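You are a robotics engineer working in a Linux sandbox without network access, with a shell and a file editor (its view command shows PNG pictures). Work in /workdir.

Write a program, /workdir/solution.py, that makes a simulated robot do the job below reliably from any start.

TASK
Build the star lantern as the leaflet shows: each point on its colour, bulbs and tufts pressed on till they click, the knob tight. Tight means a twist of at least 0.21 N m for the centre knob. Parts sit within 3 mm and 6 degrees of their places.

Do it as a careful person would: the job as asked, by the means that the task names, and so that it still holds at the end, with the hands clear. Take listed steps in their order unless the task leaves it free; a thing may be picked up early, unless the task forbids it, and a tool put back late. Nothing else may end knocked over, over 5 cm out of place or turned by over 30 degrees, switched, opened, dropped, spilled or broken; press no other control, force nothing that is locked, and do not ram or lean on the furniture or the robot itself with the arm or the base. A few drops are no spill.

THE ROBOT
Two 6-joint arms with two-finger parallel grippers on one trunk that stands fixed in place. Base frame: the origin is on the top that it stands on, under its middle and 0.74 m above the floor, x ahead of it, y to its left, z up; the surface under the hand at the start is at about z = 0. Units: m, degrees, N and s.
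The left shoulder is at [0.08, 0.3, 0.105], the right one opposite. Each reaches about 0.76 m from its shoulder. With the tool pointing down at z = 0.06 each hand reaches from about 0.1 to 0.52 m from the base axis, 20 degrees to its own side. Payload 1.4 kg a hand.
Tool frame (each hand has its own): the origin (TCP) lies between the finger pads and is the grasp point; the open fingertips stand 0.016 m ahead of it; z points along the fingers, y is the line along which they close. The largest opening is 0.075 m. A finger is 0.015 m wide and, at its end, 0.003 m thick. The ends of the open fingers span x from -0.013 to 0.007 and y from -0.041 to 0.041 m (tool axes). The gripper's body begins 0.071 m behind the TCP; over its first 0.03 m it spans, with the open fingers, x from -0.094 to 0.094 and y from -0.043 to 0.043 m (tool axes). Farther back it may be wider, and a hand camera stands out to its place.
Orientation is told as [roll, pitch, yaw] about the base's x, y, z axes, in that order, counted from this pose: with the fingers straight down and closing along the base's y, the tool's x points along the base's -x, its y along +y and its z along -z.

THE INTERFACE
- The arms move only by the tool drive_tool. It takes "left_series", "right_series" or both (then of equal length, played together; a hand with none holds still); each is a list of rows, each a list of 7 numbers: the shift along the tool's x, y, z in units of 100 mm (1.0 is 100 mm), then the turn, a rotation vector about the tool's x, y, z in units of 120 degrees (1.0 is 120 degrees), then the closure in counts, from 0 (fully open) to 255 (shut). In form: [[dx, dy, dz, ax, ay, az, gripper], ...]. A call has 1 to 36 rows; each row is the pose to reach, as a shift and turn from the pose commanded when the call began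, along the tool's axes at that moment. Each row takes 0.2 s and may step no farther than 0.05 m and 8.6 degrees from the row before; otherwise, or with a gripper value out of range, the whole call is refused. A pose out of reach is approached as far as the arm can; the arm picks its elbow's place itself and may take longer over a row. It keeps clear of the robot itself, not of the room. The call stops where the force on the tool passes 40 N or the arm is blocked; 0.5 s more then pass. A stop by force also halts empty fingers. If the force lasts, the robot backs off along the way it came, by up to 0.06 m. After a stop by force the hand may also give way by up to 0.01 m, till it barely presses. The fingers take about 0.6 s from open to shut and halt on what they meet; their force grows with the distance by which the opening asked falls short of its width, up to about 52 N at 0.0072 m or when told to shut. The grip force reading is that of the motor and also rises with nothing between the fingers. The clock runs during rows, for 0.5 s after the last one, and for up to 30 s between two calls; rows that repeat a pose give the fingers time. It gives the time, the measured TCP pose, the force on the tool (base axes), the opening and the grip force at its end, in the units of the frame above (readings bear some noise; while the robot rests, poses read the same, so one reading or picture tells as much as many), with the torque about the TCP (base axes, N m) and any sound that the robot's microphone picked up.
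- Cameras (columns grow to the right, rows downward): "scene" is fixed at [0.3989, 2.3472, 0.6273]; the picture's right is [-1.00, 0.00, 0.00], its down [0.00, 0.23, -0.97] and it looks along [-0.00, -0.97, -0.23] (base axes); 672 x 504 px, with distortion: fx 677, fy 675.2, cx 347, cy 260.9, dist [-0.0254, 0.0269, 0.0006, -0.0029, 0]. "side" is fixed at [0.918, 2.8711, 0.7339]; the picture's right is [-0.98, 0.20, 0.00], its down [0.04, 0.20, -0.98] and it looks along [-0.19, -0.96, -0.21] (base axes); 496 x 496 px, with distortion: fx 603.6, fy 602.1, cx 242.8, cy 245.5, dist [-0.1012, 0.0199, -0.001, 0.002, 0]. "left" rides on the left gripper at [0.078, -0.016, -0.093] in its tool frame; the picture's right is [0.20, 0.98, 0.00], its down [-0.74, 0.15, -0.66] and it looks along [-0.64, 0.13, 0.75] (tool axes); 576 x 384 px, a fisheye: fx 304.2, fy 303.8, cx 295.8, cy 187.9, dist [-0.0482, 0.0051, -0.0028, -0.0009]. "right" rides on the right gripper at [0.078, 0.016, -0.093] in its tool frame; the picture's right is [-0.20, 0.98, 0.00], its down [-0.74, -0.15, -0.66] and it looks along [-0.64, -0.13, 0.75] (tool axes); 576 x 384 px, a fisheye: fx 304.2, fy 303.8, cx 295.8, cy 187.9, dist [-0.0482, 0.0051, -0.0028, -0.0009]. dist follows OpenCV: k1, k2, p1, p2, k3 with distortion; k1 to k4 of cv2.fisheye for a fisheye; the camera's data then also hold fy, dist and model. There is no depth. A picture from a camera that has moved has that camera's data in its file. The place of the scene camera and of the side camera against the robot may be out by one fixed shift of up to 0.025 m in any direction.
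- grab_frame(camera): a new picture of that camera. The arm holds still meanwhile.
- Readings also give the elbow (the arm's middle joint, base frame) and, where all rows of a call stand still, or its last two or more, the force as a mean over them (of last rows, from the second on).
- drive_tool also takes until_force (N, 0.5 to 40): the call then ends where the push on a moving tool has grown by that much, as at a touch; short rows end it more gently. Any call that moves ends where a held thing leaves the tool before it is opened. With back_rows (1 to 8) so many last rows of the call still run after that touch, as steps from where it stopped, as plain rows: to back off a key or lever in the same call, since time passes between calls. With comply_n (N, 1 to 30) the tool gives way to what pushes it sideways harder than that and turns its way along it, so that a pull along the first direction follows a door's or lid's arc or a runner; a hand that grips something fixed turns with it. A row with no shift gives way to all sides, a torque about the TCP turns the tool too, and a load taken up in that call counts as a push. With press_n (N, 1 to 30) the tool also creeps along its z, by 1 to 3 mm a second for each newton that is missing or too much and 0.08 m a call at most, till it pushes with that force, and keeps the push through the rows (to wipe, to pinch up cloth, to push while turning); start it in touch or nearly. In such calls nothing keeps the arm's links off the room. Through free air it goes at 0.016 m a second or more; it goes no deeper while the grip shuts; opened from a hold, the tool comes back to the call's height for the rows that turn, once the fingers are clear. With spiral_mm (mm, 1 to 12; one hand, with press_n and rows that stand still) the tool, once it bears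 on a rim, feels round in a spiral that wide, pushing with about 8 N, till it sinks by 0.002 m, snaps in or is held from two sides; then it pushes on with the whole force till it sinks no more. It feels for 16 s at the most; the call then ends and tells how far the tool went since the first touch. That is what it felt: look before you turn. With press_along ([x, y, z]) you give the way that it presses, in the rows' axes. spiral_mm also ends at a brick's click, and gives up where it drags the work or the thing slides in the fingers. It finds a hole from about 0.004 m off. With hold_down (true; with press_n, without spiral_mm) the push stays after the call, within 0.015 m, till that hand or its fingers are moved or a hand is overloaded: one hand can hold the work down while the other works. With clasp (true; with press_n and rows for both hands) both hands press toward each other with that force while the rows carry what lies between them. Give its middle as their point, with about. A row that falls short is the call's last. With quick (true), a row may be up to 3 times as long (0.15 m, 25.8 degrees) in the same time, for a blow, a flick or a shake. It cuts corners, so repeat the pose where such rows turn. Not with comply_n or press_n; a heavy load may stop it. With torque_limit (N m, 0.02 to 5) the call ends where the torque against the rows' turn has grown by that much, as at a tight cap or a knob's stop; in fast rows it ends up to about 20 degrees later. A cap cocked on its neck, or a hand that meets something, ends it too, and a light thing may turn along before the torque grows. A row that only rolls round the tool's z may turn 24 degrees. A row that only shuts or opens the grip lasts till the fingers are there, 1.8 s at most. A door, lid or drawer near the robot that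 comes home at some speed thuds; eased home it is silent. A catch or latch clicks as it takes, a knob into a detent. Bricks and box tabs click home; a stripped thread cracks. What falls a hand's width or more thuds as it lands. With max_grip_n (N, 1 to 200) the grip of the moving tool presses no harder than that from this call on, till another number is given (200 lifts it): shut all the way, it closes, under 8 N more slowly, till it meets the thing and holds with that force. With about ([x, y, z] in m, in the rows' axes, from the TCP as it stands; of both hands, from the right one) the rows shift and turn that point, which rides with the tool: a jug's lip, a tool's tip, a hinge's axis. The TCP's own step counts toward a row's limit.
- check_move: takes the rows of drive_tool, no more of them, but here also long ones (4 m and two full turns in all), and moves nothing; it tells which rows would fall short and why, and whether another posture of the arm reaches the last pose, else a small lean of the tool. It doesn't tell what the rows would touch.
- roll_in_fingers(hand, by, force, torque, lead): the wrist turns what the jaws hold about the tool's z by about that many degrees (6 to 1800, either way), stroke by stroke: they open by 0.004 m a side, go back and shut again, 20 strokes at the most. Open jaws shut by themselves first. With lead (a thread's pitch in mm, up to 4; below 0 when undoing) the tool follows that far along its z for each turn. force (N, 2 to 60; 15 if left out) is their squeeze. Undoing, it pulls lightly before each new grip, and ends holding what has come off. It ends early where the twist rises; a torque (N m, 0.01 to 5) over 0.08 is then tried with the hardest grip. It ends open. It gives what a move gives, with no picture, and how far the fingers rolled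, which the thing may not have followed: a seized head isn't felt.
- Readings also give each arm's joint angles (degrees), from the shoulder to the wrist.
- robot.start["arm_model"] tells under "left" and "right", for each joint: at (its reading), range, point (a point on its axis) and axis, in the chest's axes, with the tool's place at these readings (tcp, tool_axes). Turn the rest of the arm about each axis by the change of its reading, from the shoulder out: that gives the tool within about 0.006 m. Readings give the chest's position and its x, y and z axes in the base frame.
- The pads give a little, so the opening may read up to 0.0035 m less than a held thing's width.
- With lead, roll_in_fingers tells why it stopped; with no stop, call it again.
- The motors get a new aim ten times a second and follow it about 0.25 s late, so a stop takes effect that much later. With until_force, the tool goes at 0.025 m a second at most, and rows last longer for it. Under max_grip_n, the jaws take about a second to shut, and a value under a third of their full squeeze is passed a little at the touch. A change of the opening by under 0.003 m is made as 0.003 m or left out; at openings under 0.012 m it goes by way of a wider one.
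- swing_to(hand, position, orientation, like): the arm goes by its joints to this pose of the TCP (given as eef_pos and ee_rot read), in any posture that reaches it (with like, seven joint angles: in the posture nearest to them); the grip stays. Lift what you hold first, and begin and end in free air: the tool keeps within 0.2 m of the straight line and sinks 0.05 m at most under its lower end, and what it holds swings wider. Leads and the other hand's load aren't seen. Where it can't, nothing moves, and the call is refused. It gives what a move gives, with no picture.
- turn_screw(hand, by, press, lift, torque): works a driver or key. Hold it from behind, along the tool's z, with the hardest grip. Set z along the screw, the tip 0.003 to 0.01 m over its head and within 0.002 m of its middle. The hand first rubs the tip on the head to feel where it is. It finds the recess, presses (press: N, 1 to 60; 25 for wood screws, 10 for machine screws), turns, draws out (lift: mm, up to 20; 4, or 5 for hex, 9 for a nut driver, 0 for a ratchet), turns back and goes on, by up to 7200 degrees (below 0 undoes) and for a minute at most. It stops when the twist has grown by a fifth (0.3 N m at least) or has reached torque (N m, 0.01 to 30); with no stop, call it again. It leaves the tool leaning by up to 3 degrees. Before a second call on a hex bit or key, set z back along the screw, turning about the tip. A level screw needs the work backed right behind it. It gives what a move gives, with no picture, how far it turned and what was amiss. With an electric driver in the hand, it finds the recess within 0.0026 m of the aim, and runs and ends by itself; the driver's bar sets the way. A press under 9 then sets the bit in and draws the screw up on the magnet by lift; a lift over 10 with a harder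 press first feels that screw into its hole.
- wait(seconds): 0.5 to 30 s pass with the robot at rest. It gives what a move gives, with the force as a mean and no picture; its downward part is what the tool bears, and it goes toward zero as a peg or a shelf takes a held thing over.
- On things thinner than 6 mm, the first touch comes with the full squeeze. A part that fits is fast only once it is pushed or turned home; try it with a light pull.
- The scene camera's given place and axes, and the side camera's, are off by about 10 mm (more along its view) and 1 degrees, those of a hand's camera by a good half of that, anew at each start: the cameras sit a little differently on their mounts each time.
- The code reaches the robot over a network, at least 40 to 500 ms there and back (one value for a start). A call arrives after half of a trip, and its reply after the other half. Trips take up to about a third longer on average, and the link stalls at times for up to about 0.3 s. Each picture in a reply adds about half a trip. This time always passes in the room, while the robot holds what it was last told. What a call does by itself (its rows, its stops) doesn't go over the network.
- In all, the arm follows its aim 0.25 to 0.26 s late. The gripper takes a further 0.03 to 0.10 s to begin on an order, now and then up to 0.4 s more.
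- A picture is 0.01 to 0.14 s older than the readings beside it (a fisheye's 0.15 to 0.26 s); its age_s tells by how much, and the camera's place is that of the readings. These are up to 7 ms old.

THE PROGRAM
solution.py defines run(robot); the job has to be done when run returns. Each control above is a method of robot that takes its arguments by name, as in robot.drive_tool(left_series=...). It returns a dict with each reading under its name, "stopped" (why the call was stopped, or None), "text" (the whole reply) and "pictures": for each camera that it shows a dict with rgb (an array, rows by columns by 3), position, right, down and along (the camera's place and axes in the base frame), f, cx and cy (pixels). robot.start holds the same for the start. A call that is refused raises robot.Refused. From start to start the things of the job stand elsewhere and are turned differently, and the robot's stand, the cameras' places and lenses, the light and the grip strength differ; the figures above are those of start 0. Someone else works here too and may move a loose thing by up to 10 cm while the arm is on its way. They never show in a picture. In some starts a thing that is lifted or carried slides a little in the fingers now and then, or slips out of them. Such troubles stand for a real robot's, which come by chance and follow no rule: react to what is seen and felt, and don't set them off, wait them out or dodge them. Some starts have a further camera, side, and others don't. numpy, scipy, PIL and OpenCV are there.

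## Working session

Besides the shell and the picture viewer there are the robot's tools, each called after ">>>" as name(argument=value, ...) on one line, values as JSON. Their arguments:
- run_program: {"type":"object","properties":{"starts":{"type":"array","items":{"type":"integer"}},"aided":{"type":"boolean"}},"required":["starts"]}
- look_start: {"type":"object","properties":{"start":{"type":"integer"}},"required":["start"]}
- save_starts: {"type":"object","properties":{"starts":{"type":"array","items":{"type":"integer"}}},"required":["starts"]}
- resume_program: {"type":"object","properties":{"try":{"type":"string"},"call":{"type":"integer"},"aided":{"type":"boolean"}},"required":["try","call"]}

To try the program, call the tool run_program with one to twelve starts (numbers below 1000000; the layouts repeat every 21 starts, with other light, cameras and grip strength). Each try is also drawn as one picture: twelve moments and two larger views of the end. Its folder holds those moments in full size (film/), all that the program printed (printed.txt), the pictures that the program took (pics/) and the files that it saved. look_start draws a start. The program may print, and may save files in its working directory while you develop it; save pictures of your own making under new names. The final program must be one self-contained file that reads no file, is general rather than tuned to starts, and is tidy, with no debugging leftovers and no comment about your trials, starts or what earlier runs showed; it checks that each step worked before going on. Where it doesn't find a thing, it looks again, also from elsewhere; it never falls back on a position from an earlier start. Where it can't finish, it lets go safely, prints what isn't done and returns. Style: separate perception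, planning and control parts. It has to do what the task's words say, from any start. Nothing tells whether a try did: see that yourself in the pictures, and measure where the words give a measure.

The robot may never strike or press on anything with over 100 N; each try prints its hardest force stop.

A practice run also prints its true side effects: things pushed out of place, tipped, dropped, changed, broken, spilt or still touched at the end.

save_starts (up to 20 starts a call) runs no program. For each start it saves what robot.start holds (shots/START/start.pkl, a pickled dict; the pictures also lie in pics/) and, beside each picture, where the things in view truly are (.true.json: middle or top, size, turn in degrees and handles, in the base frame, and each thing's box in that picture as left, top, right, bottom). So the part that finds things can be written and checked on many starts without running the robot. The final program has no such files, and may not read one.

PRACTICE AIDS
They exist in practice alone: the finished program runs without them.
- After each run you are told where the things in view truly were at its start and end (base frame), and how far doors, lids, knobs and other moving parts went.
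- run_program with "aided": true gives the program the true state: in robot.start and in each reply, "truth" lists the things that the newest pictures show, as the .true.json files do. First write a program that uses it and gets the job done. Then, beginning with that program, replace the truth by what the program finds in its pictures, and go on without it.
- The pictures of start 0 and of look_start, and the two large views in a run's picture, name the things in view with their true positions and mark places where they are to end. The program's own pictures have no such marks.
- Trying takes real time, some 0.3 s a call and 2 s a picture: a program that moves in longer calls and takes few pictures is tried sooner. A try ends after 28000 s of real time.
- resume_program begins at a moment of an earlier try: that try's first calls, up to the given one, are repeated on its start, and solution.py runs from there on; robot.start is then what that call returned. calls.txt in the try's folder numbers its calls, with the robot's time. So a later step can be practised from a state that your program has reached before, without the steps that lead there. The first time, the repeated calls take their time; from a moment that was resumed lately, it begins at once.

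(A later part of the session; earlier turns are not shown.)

>>> run_program(starts=[145,211,212,214,215,219,220,224,226,229,210,217])

```text
start 145: the program ran to its end; ended at 17 s after 8 calls; force stops 0; side effects: none; picture: runs/050_start145/film.png
truly, at the start (base frame, m): star frame middle [0.501, -0.072, 0.039], turned -178.0 degrees; red star point middle [0.8, -0.033, 0.032], turned 5.0 degrees; yellow star point middle [0.273, -0.143, 0.032], turned -101.0 degrees; green star point middle [0.752, -0.177, 0.032], turned 12.0 degrees; blue star point middle [0.729, 0.172, 0.032], turned 2.0 degrees; white star point middle [0.153, -0.136, 0.032], turned -98.0 degrees; centre rosette middle [-0.001, -0.12, 0.009], turned -160.0 degrees; lantern bulb middle [0.252, 0.166, 0.022], turned -158.0 degrees; lantern bulb middle [0.213, 0.15, 0.022], turned -158.0 degrees; lantern bulb middle [0.175, 0.134, 0.022], turned -158.0 degrees; lantern bulb middle [0.136, 0.118, 0.022], turned -158.0 degrees; lantern bulb middle [0.097, 0.102, 0.022], turned -158.0 degrees; tinsel tuft middle [0.422, 0.123, 0.014], turned -155.0 degrees; tinsel tuft middle [0.312, -0.017, 0.014], turned 154.0 degrees; tinsel tuft middle [0.197, 0.045, 0.014], turned 163.0 degrees; tinsel tuft middle [0.125, 0.047, 0.014], turned -167.0 degrees
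truly, at the end (base frame, m): star frame middle [0.501, -0.072, 0.039], turned -178.0 degrees; red star point middle [0.8, -0.033, 0.032], turned 5.0 degrees; yellow star point middle [0.273, -0.143, 0.032], turned -101.0 degrees; green star point middle [0.752, -0.177, 0.032], turned 12.0 degrees; blue star point middle [0.729, 0.172, 0.032], turned 2.0 degrees; white star point middle [0.153, -0.136, 0.032], turned -98.0 degrees; centre rosette middle [-0.001, -0.12, 0.009], turned -160.0 degrees; lantern bulb middle [0.252, 0.166, 0.022], turned -158.0 degrees; lantern bulb middle [0.213, 0.15, 0.022], turned -158.0 degrees; lantern bulb middle [0.175, 0.134, 0.022], turned -158.0 degrees; lantern bulb middle [0.136, 0.118, 0.022], turned -158.0 degrees; lantern bulb middle [0.097, 0.102, 0.022], turned -158.0 degrees; tinsel tuft middle [0.422, 0.123, 0.014], turned -155.0 degrees; tinsel tuft middle [0.312, -0.017, 0.014], turned 154.0 degrees; tinsel tuft middle [0.197, 0.045, 0.014], turned 163.0 degrees; tinsel tuft middle [0.125, 0.047, 0.014], turned -167.0 degrees

start 211: the program ran to its end; ended at 22 s after 10 calls; force stops 0; side effects: none; picture: runs/050_start211/film.png
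truly, at the start (base frame, m): star frame middle [0.51, -0.065, 0.039], turned -179.0 degrees; red star point middle [0.786, -0.045, 0.032], turned 0.0 degrees; yellow star point middle [0.284, -0.149, 0.032], turned -86.0 degrees; green star point middle [0.765, -0.179, 0.032], turned 1.0 degrees; blue star point middle [0.741, 0.077, 0.032], turned 0.0 degrees; white star point middle [0.179, -0.225, 0.032], turned -96.0 degrees; centre rosette middle [0.066, -0.129, 0.009], turned 170.0 degrees; lantern bulb middle [0.313, 0.097, 0.022], turned 158.0 degrees; lantern bulb middle [0.274, 0.113, 0.022], turned 158.0 degrees; lantern bulb middle [0.236, 0.129, 0.022], turned 158.0 degrees; lantern bulb middle [0.197, 0.145, 0.022], turned 158.0 degrees; lantern bulb middle [0.158, 0.161, 0.022], turned 158.0 degrees; tinsel tuft middle [0.298, 0.024, 0.014], turned -151.0 degrees; tinsel tuft middle [0.234, 0.016, 0.014], turned -176.0 degrees; tinsel tuft middle [0.153, 0.041, 0.014], turned 168.0 degrees; tinsel tuft middle [0.154, -0.052, 0.014], turned 166.0 degrees
truly, at the end (base frame, m): star frame middle [0.51, -0.065, 0.039], turned -179.0 degrees; red star point middle [0.786, -0.045, 0.032], turned 0.0 degrees; yellow star point middle [0.284, -0.149, 0.032], turned -86.0 degrees; green star point middle [0.765, -0.179, 0.032], turned 1.0 degrees; blue star point middle [0.741, 0.077, 0.032], turned 0.0 degrees; white star point middle [0.179, -0.225, 0.032], turned -96.0 degrees; centre rosette middle [0.066, -0.129, 0.009], turned 170.0 degrees; lantern bulb middle [0.313, 0.097, 0.022], turned 158.0 degrees; lantern bulb middle [0.274, 0.113, 0.022], turned 158.0 degrees; lantern bulb middle [0.236, 0.129, 0.022], turned 158.0 degrees; lantern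 bulb middle [0.197, 0.145, 0.022], turned 158.0 degrees; lantern bulb middle [0.158, 0.161, 0.022], turned 158.0 degrees; tinsel tuft middle [0.298, 0.024, 0.014], turned -151.0 degrees; tinsel tuft middle [0.234, 0.016, 0.014], turned -176.0 degrees; tinsel tuft middle [0.153, 0.041, 0.014], turned 168.0 degrees; tinsel tuft middle [0.154, -0.052, 0.014], turned 166.0 degrees

start 212: the program ran to its end; ended at 7 s after 4 calls; force stops 0; side effects: none; picture: runs/050_start212/film.png
truly, at the start (base frame, m): star frame middle [0.475, 0.17, 0.039], turned -130.0 degrees; red star point middle [0.644, 0.362, 0.032], turned 40.0 degrees; yellow star point middle [0.36, -0.051, 0.032], turned -39.0 degrees; green star point middle [0.744, 0.295, 0.032], turned 54.0 degrees; blue star point middle [0.546, 0.474, 0.032], turned 44.0 degrees; white star point middle [0.299, -0.149, 0.032], turned -41.0 degrees; centre rosette middle [0.217, -0.249, 0.009], turned -120.0 degrees; lantern bulb middle [0.133, 0.103, 0.022], turned -159.0 degrees; tinsel tuft middle [0.272, 0.061, 0.014], turned -153.0 degrees; tinsel tuft middle [0.245, 0.004, 0.014], turned -136.0 degrees; tinsel tuft middle [0.193, -0.019, 0.014], turned -122.0 degrees; tinsel tuft middle [0.233, -0.064, 0.014], turned -99.0 degrees; tinsel tuft middle [0.186, -0.11, 0.014], turned -96.0 degrees; bulb block middle [0.133, 0.103, 0.008], turned -159.0 degrees; lantern leaflet middle [0.698, -0.027, 0.133], turned -135.0 degrees
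truly, at the end (base frame, m): star frame middle [0.475, 0.17, 0.039], turned -130.0 degrees; red star point middle [0.644, 0.362, 0.032], turned 40.0 degrees; yellow star point middle [0.36, -0.051, 0.032], turned -39.0 degrees; green star point middle [0.744, 0.295, 0.032], turned 54.0 degrees; blue star point middle [0.546, 0.474, 0.032], turned 44.0 degrees; white star point middle [0.299, -0.149, 0.032], turned -41.0 degrees; centre rosette middle [0.217, -0.249, 0.009], turned -120.0 degrees; lantern bulb middle [0.133, 0.103, 0.022], turned -159.0 degrees; tinsel tuft middle [0.272, 0.061, 0.014], turned -153.0 degrees; tinsel tuft middle [0.245, 0.004, 0.014], turned -136.0 degrees; tinsel tuft middle [0.193, -0.019, 0.014], turned -122.0 degrees; tinsel tuft middle [0.233, -0.064, 0.014], turned -99.0 degrees; tinsel tuft middle [0.186, -0.11, 0.014], turned -96.0 degrees; bulb block middle [0.133, 0.103, 0.008], turned -159.0 degrees

start 214: the program ran to its end; ended at 6 s after 4 calls; force stops 0; side effects: none; picture: runs/050_start214/film.png
truly, at the start (base frame, m): star frame middle [0.489, 0.174, 0.039], turned -137.0 degrees; red star point middle [0.648, 0.372, 0.032], turned 53.0 degrees; yellow star point middle [0.339, -0.039, 0.032], turned -41.0 degrees; green star point middle [0.755, 0.302, 0.032], turned 54.0 degrees; blue star point middle [0.421, 0.486, 0.032], turned 47.0 degrees; white star point middle [0.294, -0.148, 0.032], turned -43.0 degrees; centre rosette middle [0.185, -0.205, 0.009], turned -138.0 degrees; lantern bulb middle [0.176, 0.214, 0.022], turned -142.0 degrees; lantern bulb middle [0.143, 0.188, 0.022], turned -142.0 degrees; lantern bulb middle [0.109, 0.162, 0.022], turned -142.0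 degrees; lantern bulb middle [0.076, 0.136, 0.022], turned -142.0 degrees; tinsel tuft middle [0.303, 0.095, 0.014], turned -104.0 degrees; tinsel tuft middle [0.192, 0.057, 0.014], turned -141.0 degrees; tinsel tuft middle [0.243, 0.02, 0.014], turned -109.0 degrees; tinsel tuft middle [0.121, 0.057, 0.014], turned -144.0 degrees; tinsel tuft middle [0.111, -0.125, 0.014], turned -131.0 degrees
truly, at the end (base frame, m): star frame middle [0.449, 0.219, 0.039], turned -137.0 degrees; red star point middle [0.648, 0.372, 0.032], turned 53.0 degrees; yellow star point middle [0.339, -0.039, 0.032], turned -41.0 degrees; green star point middle [0.755, 0.302, 0.032], turned 54.0 degrees; blue star point middle [0.421, 0.486, 0.032], turned 47.0 degrees; white star point middle [0.294, -0.148, 0.032], turned -43.0 degrees; centre rosette middle [0.185, -0.205, 0.009], turned -138.0 degrees; lantern bulb middle [0.176, 0.214, 0.022], turned -142.0 degrees; lantern bulb middle [0.143, 0.188, 0.022], turned -142.0 degrees; lantern bulb middle [0.109, 0.162, 0.022], turned -142.0 degrees; lantern bulb middle [0.076, 0.136, 0.022], turned -142.0 degrees; tinsel tuft middle [0.303, 0.095, 0.014], turned -104.0 degrees; tinsel tuft middle [0.192, 0.057, 0.014], turned -141.0 degrees; tinsel tuft middle [0.243, 0.02, 0.014], turned -109.0 degrees; tinsel tuft middle [0.121, 0.057, 0.014], turned -144.0 degrees; tinsel tuft middle [0.111, -0.125, 0.014], turned -131.0 degrees

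start 215: the program ran to its end; ended at 6 s after 4 calls; force stops 0; side effects: none; picture: runs/050_start215/film.png
truly, at the start (base frame, m): star frame middle [0.36, 0.282, 0.039], turned -91.0 degrees; red star point middle [0.341, 0.603, 0.032], turned 78.0 degrees; yellow star point middle [0.466, 0.063, 0.032], turned -3.0 degrees; green star point middle [0.456, 0.603, 0.032], turned 98.0 degrees; blue star point middle [0.195, 0.527, 0.032], turned 103.0 degrees; white star point middle [0.518, -0.057, 0.032], turned 2.0 degrees; centre rosette middle [0.397, -0.169, 0.009], turned -98.0 degrees; tinsel tuft middle [0.264, 0.081, 0.014], turned -95.0 degrees; tinsel tuft middle [0.358, 0.092, 0.014], turned -112.0 degrees; tinsel tuft middle [0.387, -0.046, 0.014], turned -99.0 degrees; tinsel tuft middle [0.269, 0.033, 0.014], turned -87.0 degrees; tinsel tuft middle [0.216, -0.012, 0.014], turned -124.0 degrees; centre knob middle [0.247, -0.073, 0.011], turned -76.0 degrees; lantern leaflet middle [0.645, 0.369, 0.133], turned -86.0 degrees; bulb block middle [0.129, 0.0, 0.008], turned -109.0 degrees
truly, at the end (base frame, m): star frame middle [0.36, 0.282, 0.039], turned -91.0 degrees; red star point middle [0.341, 0.603, 0.032], turned 78.0 degrees; yellow star point middle [0.466, 0.063, 0.032], turned -3.0 degrees; green star point middle [0.456, 0.603, 0.032], turned 98.0 degrees; blue star point middle [0.195, 0.527, 0.032], turned 103.0 degrees; white star point middle [0.518, -0.057, 0.032], turned 2.0 degrees; centre rosette middle [0.397, -0.169, 0.009], turned -98.0 degrees; tinsel tuft middle [0.264, 0.081, 0.014], turned -95.0 degrees; tinsel tuft middle [0.358, 0.092, 0.014], turned -112.0 degrees; tinsel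 tuft middle [0.387, -0.046, 0.014], turned -99.0 degrees; tinsel tuft middle [0.269, 0.033, 0.014], turned -87.0 degrees; tinsel tuft middle [0.216, -0.012, 0.014], turned -124.0 degrees; centre knob middle [0.247, -0.073, 0.011], turned -76.0 degrees; bulb block middle [0.129, 0.0, 0.008], turned -109.0 degrees; lantern leaflet middle [0.645, 0.369, 0.133], turned -86.0 degrees

start 219: the program ran to its end; ended at 5 s after 4 calls; force stops 0; side effects: none; picture: runs/050_start219/film.png
truly, at the start (base frame, m): star frame middle [0.536, -0.028, 0.039], turned 177.0 degrees; red star point middle [0.791, 0.003, 0.032], turned 4.0 degrees; yellow star point middle [0.321, -0.068, 0.032], turned -93.0 degrees; green star point middle [0.789, -0.109, 0.032], turned 4.0 degrees; blue star point middle [0.781, 0.17, 0.032], turned -15.0 degrees; white star point middle [0.203, -0.065, 0.032], turned -81.0 degrees; lantern bulb middle [0.328, 0.162, 0.022], turned 166.0 degrees; lantern bulb middle [0.287, 0.173, 0.022], turned 166.0 degrees; lantern bulb middle [0.246, 0.183, 0.022], turned 166.0 degrees; lantern bulb middle [0.206, 0.194, 0.022], turned 166.0 degrees; lantern bulb middle [0.165, 0.204, 0.022], turned 166.0 degrees; tinsel tuft middle [0.336, 0.053, 0.014], turned 164.0 degrees; tinsel tuft middle [0.285, 0.086, 0.014], turned 161.0 degrees; tinsel tuft middle [0.233, 0.048, 0.014], turned -172.0 degrees; tinsel tuft middle [0.121, -0.022, 0.014], turned -179.0 degrees; tinsel tuft middle [0.153, 0.059, 0.014], turned -156.0 degrees
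truly, at the end (base frame, m): star frame middle [0.536, -0.028, 0.039], turned 177.0 degrees; red star point middle [0.791, 0.003, 0.032], turned 4.0 degrees; yellow star point middle [0.321, -0.068, 0.032], turned -93.0 degrees; green star point middle [0.789, -0.109, 0.032], turned 4.0 degrees; blue star point middle [0.781, 0.17, 0.032], turned -15.0 degrees; white star point middle [0.203, -0.065, 0.032], turned -81.0 degrees; lantern bulb middle [0.328, 0.162, 0.022], turned 166.0 degrees; lantern bulb middle [0.287, 0.173, 0.022], turned 166.0 degrees; lantern bulb middle [0.246, 0.183, 0.022], turned 166.0 degrees; lantern bulb middle [0.206, 0.194, 0.022], turned 166.0 degrees; lantern bulb middle [0.165, 0.204, 0.022], turned 166.0 degrees; tinsel tuft middle [0.336, 0.053, 0.014], turned 164.0 degrees; tinsel tuft middle [0.285, 0.086, 0.014], turned 161.0 degrees; tinsel tuft middle [0.233, 0.048, 0.014], turned -172.0 degrees; tinsel tuft middle [0.121, -0.022, 0.014], turned -179.0 degrees; tinsel tuft middle [0.153, 0.059, 0.014], turned -156.0 degrees

start 220: the program ran to its end; ended at 6 s after 4 calls; force stops 0; side effects: none; picture: runs/050_start220/film.png
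truly, at the start (base frame, m): star frame middle [0.292, 0.361, 0.039], turned -85.0 degrees; red star point middle [0.295, 0.608, 0.032], turned 95.0 degrees; yellow star point middle [0.389, 0.116, 0.032], turned -10.0 degrees; green star point middle [0.436, 0.617, 0.032], turned 87.0 degrees; blue star point middle [0.188, 0.663, 0.032], turned 97.0 degrees; white star point middle [0.424, -0.004, 0.032], turned -3.0 degrees; centre rosette middle [0.404, -0.122, 0.009], turned -119.0 degrees; tinsel tuft middle [0.23, 0.142, 0.014], turned -64.0 degrees; tinsel tuft middle [0.289, 0.152, 0.014], turned -87.0 degrees; tinsel tuft middle [0.221, 0.083, 0.014], turned -97.0 degrees; tinsel tuft middle [0.238, 0.013, 0.014], turned -100.0 degrees; tinsel tuft middle [0.254, -0.089, 0.014], turned -63.0 degrees; lantern leaflet middle [0.603, 0.411, 0.133], turned -92.0 degrees; bulb block middle [0.104, 0.053, 0.008], turned -75.0 degrees
truly, at the end (base frame, m): star frame middle [0.292, 0.361, 0.039], turned -85.0 degrees; red star point middle [0.295, 0.608, 0.032], turned 95.0 degrees; yellow star point middle [0.389, 0.116, 0.032], turned -10.0 degrees; green star point middle [0.436, 0.617, 0.032], turned 87.0 degrees; blue star point middle [0.188, 0.663, 0.032], turned 97.0 degrees; white star point middle [0.424, -0.004, 0.032], turned -3.0 degrees; centre rosette middle [0.404, -0.122, 0.009], turned -119.0 degrees; tinsel tuft middle [0.23, 0.142, 0.014], turned -64.0 degrees; tinsel tuft middle [0.289, 0.152, 0.014], turned -87.0 degrees; tinsel tuft middle [0.221, 0.083, 0.014], turned -97.0 degrees; tinsel tuft middle [0.238, 0.013, 0.014], turned -100.0 degrees; tinsel tuft middle [0.254, -0.089, 0.014], turned -63.0 degrees; bulb block middle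 [0.104, 0.053, 0.008], turned -75.0 degrees; lantern leaflet middle [0.603, 0.411, 0.133], turned -92.0 degrees

start 224: the program ran to its end; ended at 5 s after 4 calls; force stops 0; side effects: none; picture: runs/050_start224/film.png
truly, at the start (base frame, m): star frame middle [0.298, 0.363, 0.039], turned -91.0 degrees; red star point middle [0.29, 0.613, 0.032], turned 96.0 degrees; yellow star point middle [0.389, 0.147, 0.032], turned -1.0 degrees; green star point middle [0.458, 0.635, 0.032], turned 69.0 degrees; blue star point middle [0.171, 0.614, 0.032], turned 103.0 degrees; white star point middle [0.356, 0.019, 0.032], turned 0.0 degrees; centre rosette middle [0.406, -0.125, 0.009], turned -73.0 degrees; lantern bulb middle [0.114, 0.145, 0.022], turned -83.0 degrees; lantern bulb middle [0.119, 0.103, 0.022], turned -83.0 degrees; lantern bulb middle [0.124, 0.061, 0.022], turned -83.0 degrees; lantern bulb middle [0.129, 0.019, 0.022], turned -83.0 degrees; lantern bulb middle [0.133, -0.022, 0.022], turned -83.0 degrees; tinsel tuft middle [0.265, 0.181, 0.014], turned -91.0 degrees; tinsel tuft middle [0.248, 0.113, 0.014], turned -111.0 degrees; tinsel tuft middle [0.245, 0.023, 0.014], turned -78.0 degrees; tinsel tuft middle [0.215, -0.029, 0.014], turned -107.0 degrees
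truly, at the end (base frame, m): star frame middle [0.298, 0.363, 0.039], turned -91.0 degrees; red star point middle [0.29, 0.613, 0.032], turned 96.0 degrees; yellow star point middle [0.389, 0.147, 0.032], turned -1.0 degrees; green star point middle [0.458, 0.635, 0.032], turned 69.0 degrees; blue star point middle [0.171, 0.614, 0.032], turned 103.0 degrees; white star point middle [0.356, 0.019, 0.032], turned 0.0 degrees; centre rosette middle [0.406, -0.125, 0.009], turned -73.0 degrees; lantern bulb middle [0.114, 0.145, 0.022], turned -83.0 degrees; lantern bulb middle [0.119, 0.103, 0.022], turned -83.0 degrees; lantern bulb middle [0.124, 0.061, 0.022], turned -83.0 degrees; lantern bulb middle [0.129, 0.019, 0.022], turned -83.0 degrees; lantern bulb middle [0.133, -0.022, 0.022], turned -83.0 degrees; tinsel tuft middle [0.265, 0.181, 0.014], turned -91.0 degrees; tinsel tuft middle [0.248, 0.113, 0.014], turned -111.0 degrees; tinsel tuft middle [0.245, 0.023, 0.014], turned -78.0 degrees; tinsel tuft middle [0.215, -0.029, 0.014], turned -107.0 degrees

start 226: the program ran to its end; ended at 21 s after 10 calls; force stops 0; side effects: none; picture: runs/050_start226/film.png
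truly, at the start (base frame, m): star frame middle [0.482, -0.041, 0.039], turned 179.0 degrees; red star point middle [0.789, -0.043, 0.032], turned 5.0 degrees; yellow star point middle [0.265, -0.116, 0.032], turned -98.0 degrees; green star point middle [0.761, -0.168, 0.032], turned -3.0 degrees; blue star point middle [0.757, 0.083, 0.032], turned -2.0 degrees; white star point middle [0.146, -0.122, 0.032], turned -91.0 degrees; centre rosette middle [0.038, -0.117, 0.009], turned 169.0 degrees; lantern bulb middle [0.357, 0.162, 0.022], turned 163.0 degrees; lantern bulb middle [0.317, 0.175, 0.022], turned 163.0 degrees; lantern bulb middle [0.277, 0.187, 0.022], turned 163.0 degrees; tinsel tuft middle [0.286, 0.031, 0.014], turned 165.0 degrees; tinsel tuft middle [0.23, 0.052, 0.014], turned -167.0 degrees; tinsel tuft middle [0.222, 0.005, 0.014], turned 171.0 degrees; tinsel tuft middle [0.172, 0.094, 0.014], turned -155.0 degrees; tinsel tuft middle [0.103, 0.09, 0.014], turned 144.0 degrees; centre knob middle [0.042, 0.12, 0.011], turned -146.0 degrees
truly, at the end (base frame, m): star frame middle [0.482, -0.041, 0.039], turned 179.0 degrees; red star point middle [0.789, -0.043, 0.032], turned 5.0 degrees; yellow star point middle [0.265, -0.116, 0.032], turned -98.0 degrees; green star point middle [0.761, -0.168, 0.032], turned -3.0 degrees; blue star point middle [0.757, 0.083, 0.032], turned -2.0 degrees; white star point middle [0.146, -0.122, 0.032], turned -91.0 degrees; centre rosette middle [0.038, -0.117, 0.009], turned 169.0 degrees; lantern bulb middle [0.357, 0.162, 0.022], turned 163.0 degrees; lantern bulb middle [0.317, 0.175, 0.022], turned 163.0 degrees; lantern bulb middle [0.277, 0.187, 0.022], turned 163.0 degrees; lantern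 bulb middle [0.236, 0.2, 0.022], turned 163.0 degrees; lantern bulb middle [0.196, 0.212, 0.022], turned 163.0 degrees; tinsel tuft middle [0.286, 0.031, 0.014], turned 165.0 degrees; tinsel tuft middle [0.23, 0.052, 0.014], turned -167.0 degrees; tinsel tuft middle [0.222, 0.005, 0.014], turned 171.0 degrees; tinsel tuft middle [0.172, 0.094, 0.014], turned -155.0 degrees

start 229: the program ran to its end; ended at 20 s after 10 calls; force stops 0; side effects: none; picture: runs/050_start229/film.png
truly, at the start (base frame, m): star frame middle [0.501, -0.072, 0.039], turned -178.0 degrees; red star point middle [0.8, -0.033, 0.032], turned 5.0 degrees; yellow star point middle [0.273, -0.143, 0.032], turned -101.0 degrees; green star point middle [0.752, -0.177, 0.032], turned 12.0 degrees; blue star point middle [0.729, 0.172, 0.032], turned 2.0 degrees; white star point middle [0.153, -0.136, 0.032], turned -98.0 degrees; centre rosette middle [-0.001, -0.12, 0.009], turned -160.0 degrees; lantern bulb middle [0.252, 0.166, 0.022], turned -158.0 degrees; lantern bulb middle [0.213, 0.15, 0.022], turned -158.0 degrees; lantern bulb middle [0.175, 0.134, 0.022], turned -158.0 degrees; lantern bulb middle [0.136, 0.118, 0.022], turned -158.0 degrees; lantern bulb middle [0.097, 0.102, 0.022], turned -158.0 degrees; tinsel tuft middle [0.422, 0.123, 0.014], turned -155.0 degrees; tinsel tuft middle [0.312, -0.017, 0.014], turned 154.0 degrees; tinsel tuft middle [0.197, 0.045, 0.014], turned 163.0 degrees; tinsel tuft middle [0.125, 0.047, 0.014], turned -167.0 degrees
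truly, at the end (base frame, m): star frame middle [0.501, -0.072, 0.039], turned -178.0 degrees; red star point middle [0.8, -0.033, 0.032], turned 5.0 degrees; yellow star point middle [0.273, -0.143, 0.032], turned -101.0 degrees; green star point middle [0.752, -0.177, 0.032], turned 12.0 degrees; blue star point middle [0.729, 0.172, 0.032], turned 2.0 degrees; white star point middle [0.153, -0.136, 0.032], turned -98.0 degrees; centre rosette middle [-0.001, -0.12, 0.009], turned -160.0 degrees; lantern bulb middle [0.252, 0.166, 0.022], turned -158.0 degrees; lantern bulb middle [0.213, 0.15, 0.022], turned -158.0 degrees; lantern bulb middle [0.175, 0.134, 0.022], turned -158.0 degrees; lantern bulb middle [0.136, 0.118, 0.022], turned -158.0 degrees; lantern bulb middle [0.097, 0.102, 0.022], turned -158.0 degrees; tinsel tuft middle [0.422, 0.123, 0.014], turned -155.0 degrees; tinsel tuft middle [0.312, -0.017, 0.014], turned 154.0 degrees; tinsel tuft middle [0.197, 0.045, 0.014], turned 163.0 degrees; tinsel tuft middle [0.125, 0.047, 0.014], turned -167.0 degrees

start 210: the program ran to its end; ended at 6 s after 4 calls; force stops 0; side effects: none; picture: runs/050_start210/film.png
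truly, at the start (base frame, m): star frame middle [0.471, 0.162, 0.039], turned -129.0 degrees; red star point middle [0.639, 0.358, 0.032], turned 45.0 degrees; yellow star point middle [0.35, -0.033, 0.032], turned -42.0 degrees; green star point middle [0.718, 0.282, 0.032], turned 49.0 degrees; blue star point middle [0.531, 0.47, 0.032], turned 47.0 degrees; white star point middle [0.303, -0.145, 0.032], turned -48.0 degrees; centre rosette middle [0.194, -0.241, 0.009], turned -152.0 degrees; lantern bulb middle [0.236, 0.254, 0.022], turned -132.0 degrees; lantern bulb middle [0.208, 0.222, 0.022], turned -132.0 degrees; lantern bulb middle [0.18, 0.191, 0.022], turned -132.0 degrees; lantern bulb middle [0.152, 0.16, 0.022], turned -132.0 degrees; lantern bulb middle [0.125, 0.128, 0.022], turned -132.0 degrees; tinsel tuft middle [0.264, 0.083, 0.014], turned -130.0 degrees; tinsel tuft middle [0.208, 0.046, 0.014], turned -111.0 degrees; tinsel tuft middle [0.239, -0.028, 0.014], turned -138.0 degrees; tinsel tuft middle [0.182, -0.13, 0.014], turned -134.0 degrees
truly, at the end (base frame, m): star frame middle [0.471, 0.162, 0.039], turned -129.0 degrees; red star point middle [0.639, 0.358, 0.032], turned 45.0 degrees; yellow star point middle [0.35, -0.033, 0.032], turned -42.0 degrees; green star point middle [0.718, 0.282, 0.032], turned 49.0 degrees; blue star point middle [0.531, 0.47, 0.032], turned 47.0 degrees; white star point middle [0.303, -0.145, 0.032], turned -48.0 degrees; centre rosette middle [0.194, -0.241, 0.009], turned -152.0 degrees; lantern bulb middle [0.236, 0.254, 0.022], turned -132.0 degrees; lantern bulb middle [0.208, 0.222, 0.022], turned -132.0 degrees; lantern bulb middle [0.18, 0.191, 0.022], turned -132.0 degrees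; lantern bulb middle [0.152, 0.16, 0.022], turned -132.0 degrees; lantern bulb middle [0.125, 0.128, 0.022], turned -132.0 degrees; tinsel tuft middle [0.264, 0.083, 0.014], turned -130.0 degrees; tinsel tuft middle [0.208, 0.046, 0.014], turned -111.0 degrees; tinsel tuft middle [0.239, -0.028, 0.014], turned -138.0 degrees; tinsel tuft middle [0.182, -0.13, 0.014], turned -134.0 degrees

start 217: the program ran to its end; ended at 5 s after 4 calls; force stops 0; side effects: none; picture: runs/050_start217/film.png
truly, at the start (base frame, m): star frame middle [0.466, 0.185, 0.039], turned -132.0 degrees; red star point middle [0.636, 0.367, 0.032], turned 49.0 degrees; yellow star point middle [0.379, -0.041, 0.032], turned -50.0 degrees; green star point middle [0.734, 0.285, 0.032], turned 50.0 degrees; blue star point middle [0.578, 0.484, 0.032], turned 56.0 degrees; white star point middle [0.304, -0.154, 0.032], turned -42.0 degrees; centre rosette middle [0.185, -0.232, 0.009], turned -120.0 degrees; lantern bulb middle [0.182, 0.159, 0.022], turned -109.0 degrees; lantern bulb middle [0.168, 0.119, 0.022], turned -109.0 degrees; lantern bulb middle [0.154, 0.079, 0.022], turned -109.0 degrees; lantern bulb middle [0.141, 0.04, 0.022], turned -109.0 degrees; lantern bulb middle [0.127, 0.0, 0.022], turned -109.0 degrees; tinsel tuft middle [0.284, 0.055, 0.014], turned -141.0 degrees; tinsel tuft middle [0.24, -0.044, 0.014], turned -126.0 degrees; tinsel tuft middle [0.235, 0.024, 0.014], turned -127.0 degrees; tinsel tuft middle [0.195, -0.084, 0.014], turned -135.0 degrees
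truly, at the end (base frame, m): star frame middle [0.466, 0.185, 0.039], turned -132.0 degrees; red star point middle [0.636, 0.367, 0.032], turned 49.0 degrees; yellow star point middle [0.379, -0.041, 0.032], turned -50.0 degrees; green star point middle [0.734, 0.285, 0.032], turned 50.0 degrees; blue star point middle [0.578, 0.484, 0.032], turned 56.0 degrees; white star point middle [0.304, -0.154, 0.032], turned -42.0 degrees; centre rosette middle [0.185, -0.232, 0.009], turned -120.0 degrees; lantern bulb middle [0.182, 0.159, 0.022], turned -109.0 degrees; lantern bulb middle [0.168, 0.119, 0.022], turned -109.0 degrees; lantern bulb middle [0.154, 0.079, 0.022], turned -109.0 degrees; lantern bulb middle [0.141, 0.04, 0.022], turned -109.0 degrees; lantern bulb middle [0.127, 0.0, 0.022], turned -109.0 degrees; tinsel tuft middle [0.284, 0.055, 0.014], turned -141.0 degrees; tinsel tuft middle [0.24, -0.044, 0.014], turned -126.0 degrees; tinsel tuft middle [0.235, 0.024, 0.014], turned -127.0 degrees; tinsel tuft middle [0.195, -0.084, 0.014], turned -135.0 degrees
```

```bash
cd /workdir; grep -H LEAF runs/050*/log.txt | cut -c1-200; ls runs | tail -15; wc -l parts/*
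```

```text
runs/050_start145/log.txt:LEAF [True, 4, True, 4] [ 0.19 -0.04] -3
runs/050_start210/log.txt:LEAF [True, 2, True, 2] [ 0.2  -0.04] -3
runs/050_start211/log.txt:LEAF [True, 2, True, 5] [ 0.2  -0.02] -1
runs/050_start212/log.txt:LEAF [True, 2, True, 2] [0.24 0.03] -7
runs/050_start214/log.txt:LEAF [True, 2, True, 2] [0.21 0.  ] -1
runs/050_start215/log.txt:LEAF [True, 2, True, 2] [0.27 0.38] -47
runs/050_start217/log.txt:LEAF [True, 2, True, 2] [ 0.21 -0.01] 6
runs/050_start219/log.txt:LEAF [True, 2, True, 2] [0.2  0.03] 3
runs/050_start220/log.txt:LEAF [True, 2, True, 2] [ 0.22 -0.  ] -3
runs/050_start224/log.txt:LEAF [True, 2, True, 2] [ 0.21 -0.22] 6
runs/050_start226/log.txt:LEAF [True, 2, True, 5] [0.2  0.05] 0
runs/050_start229/log.txt:LEAF [True, 2, True, 5] [ 0.2  -0.03] -4
047_start145
048_start142
049_start142
050_start145
050_start210
050_start211
050_start212
050_start214
050_start215
050_start217
050_start219
050_start220
050_start224
050_start226
050_start229
   146 parts/10_geometry.py
   292 parts/20_shapes.py
   107 parts/30_vision.py
   427 parts/40_world.py
   266 parts/45_search.py
   164 parts/50_room.py
    58 parts/52_views.py
   215 parts/55_grips.py
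    94 parts/57_reach.py
   220 parts/60_control.py
    95 parts/65_rig.py
   174 parts/67_survey.py
   290 parts/68_skills.py
   221 parts/70_task.py
  2769 total
```

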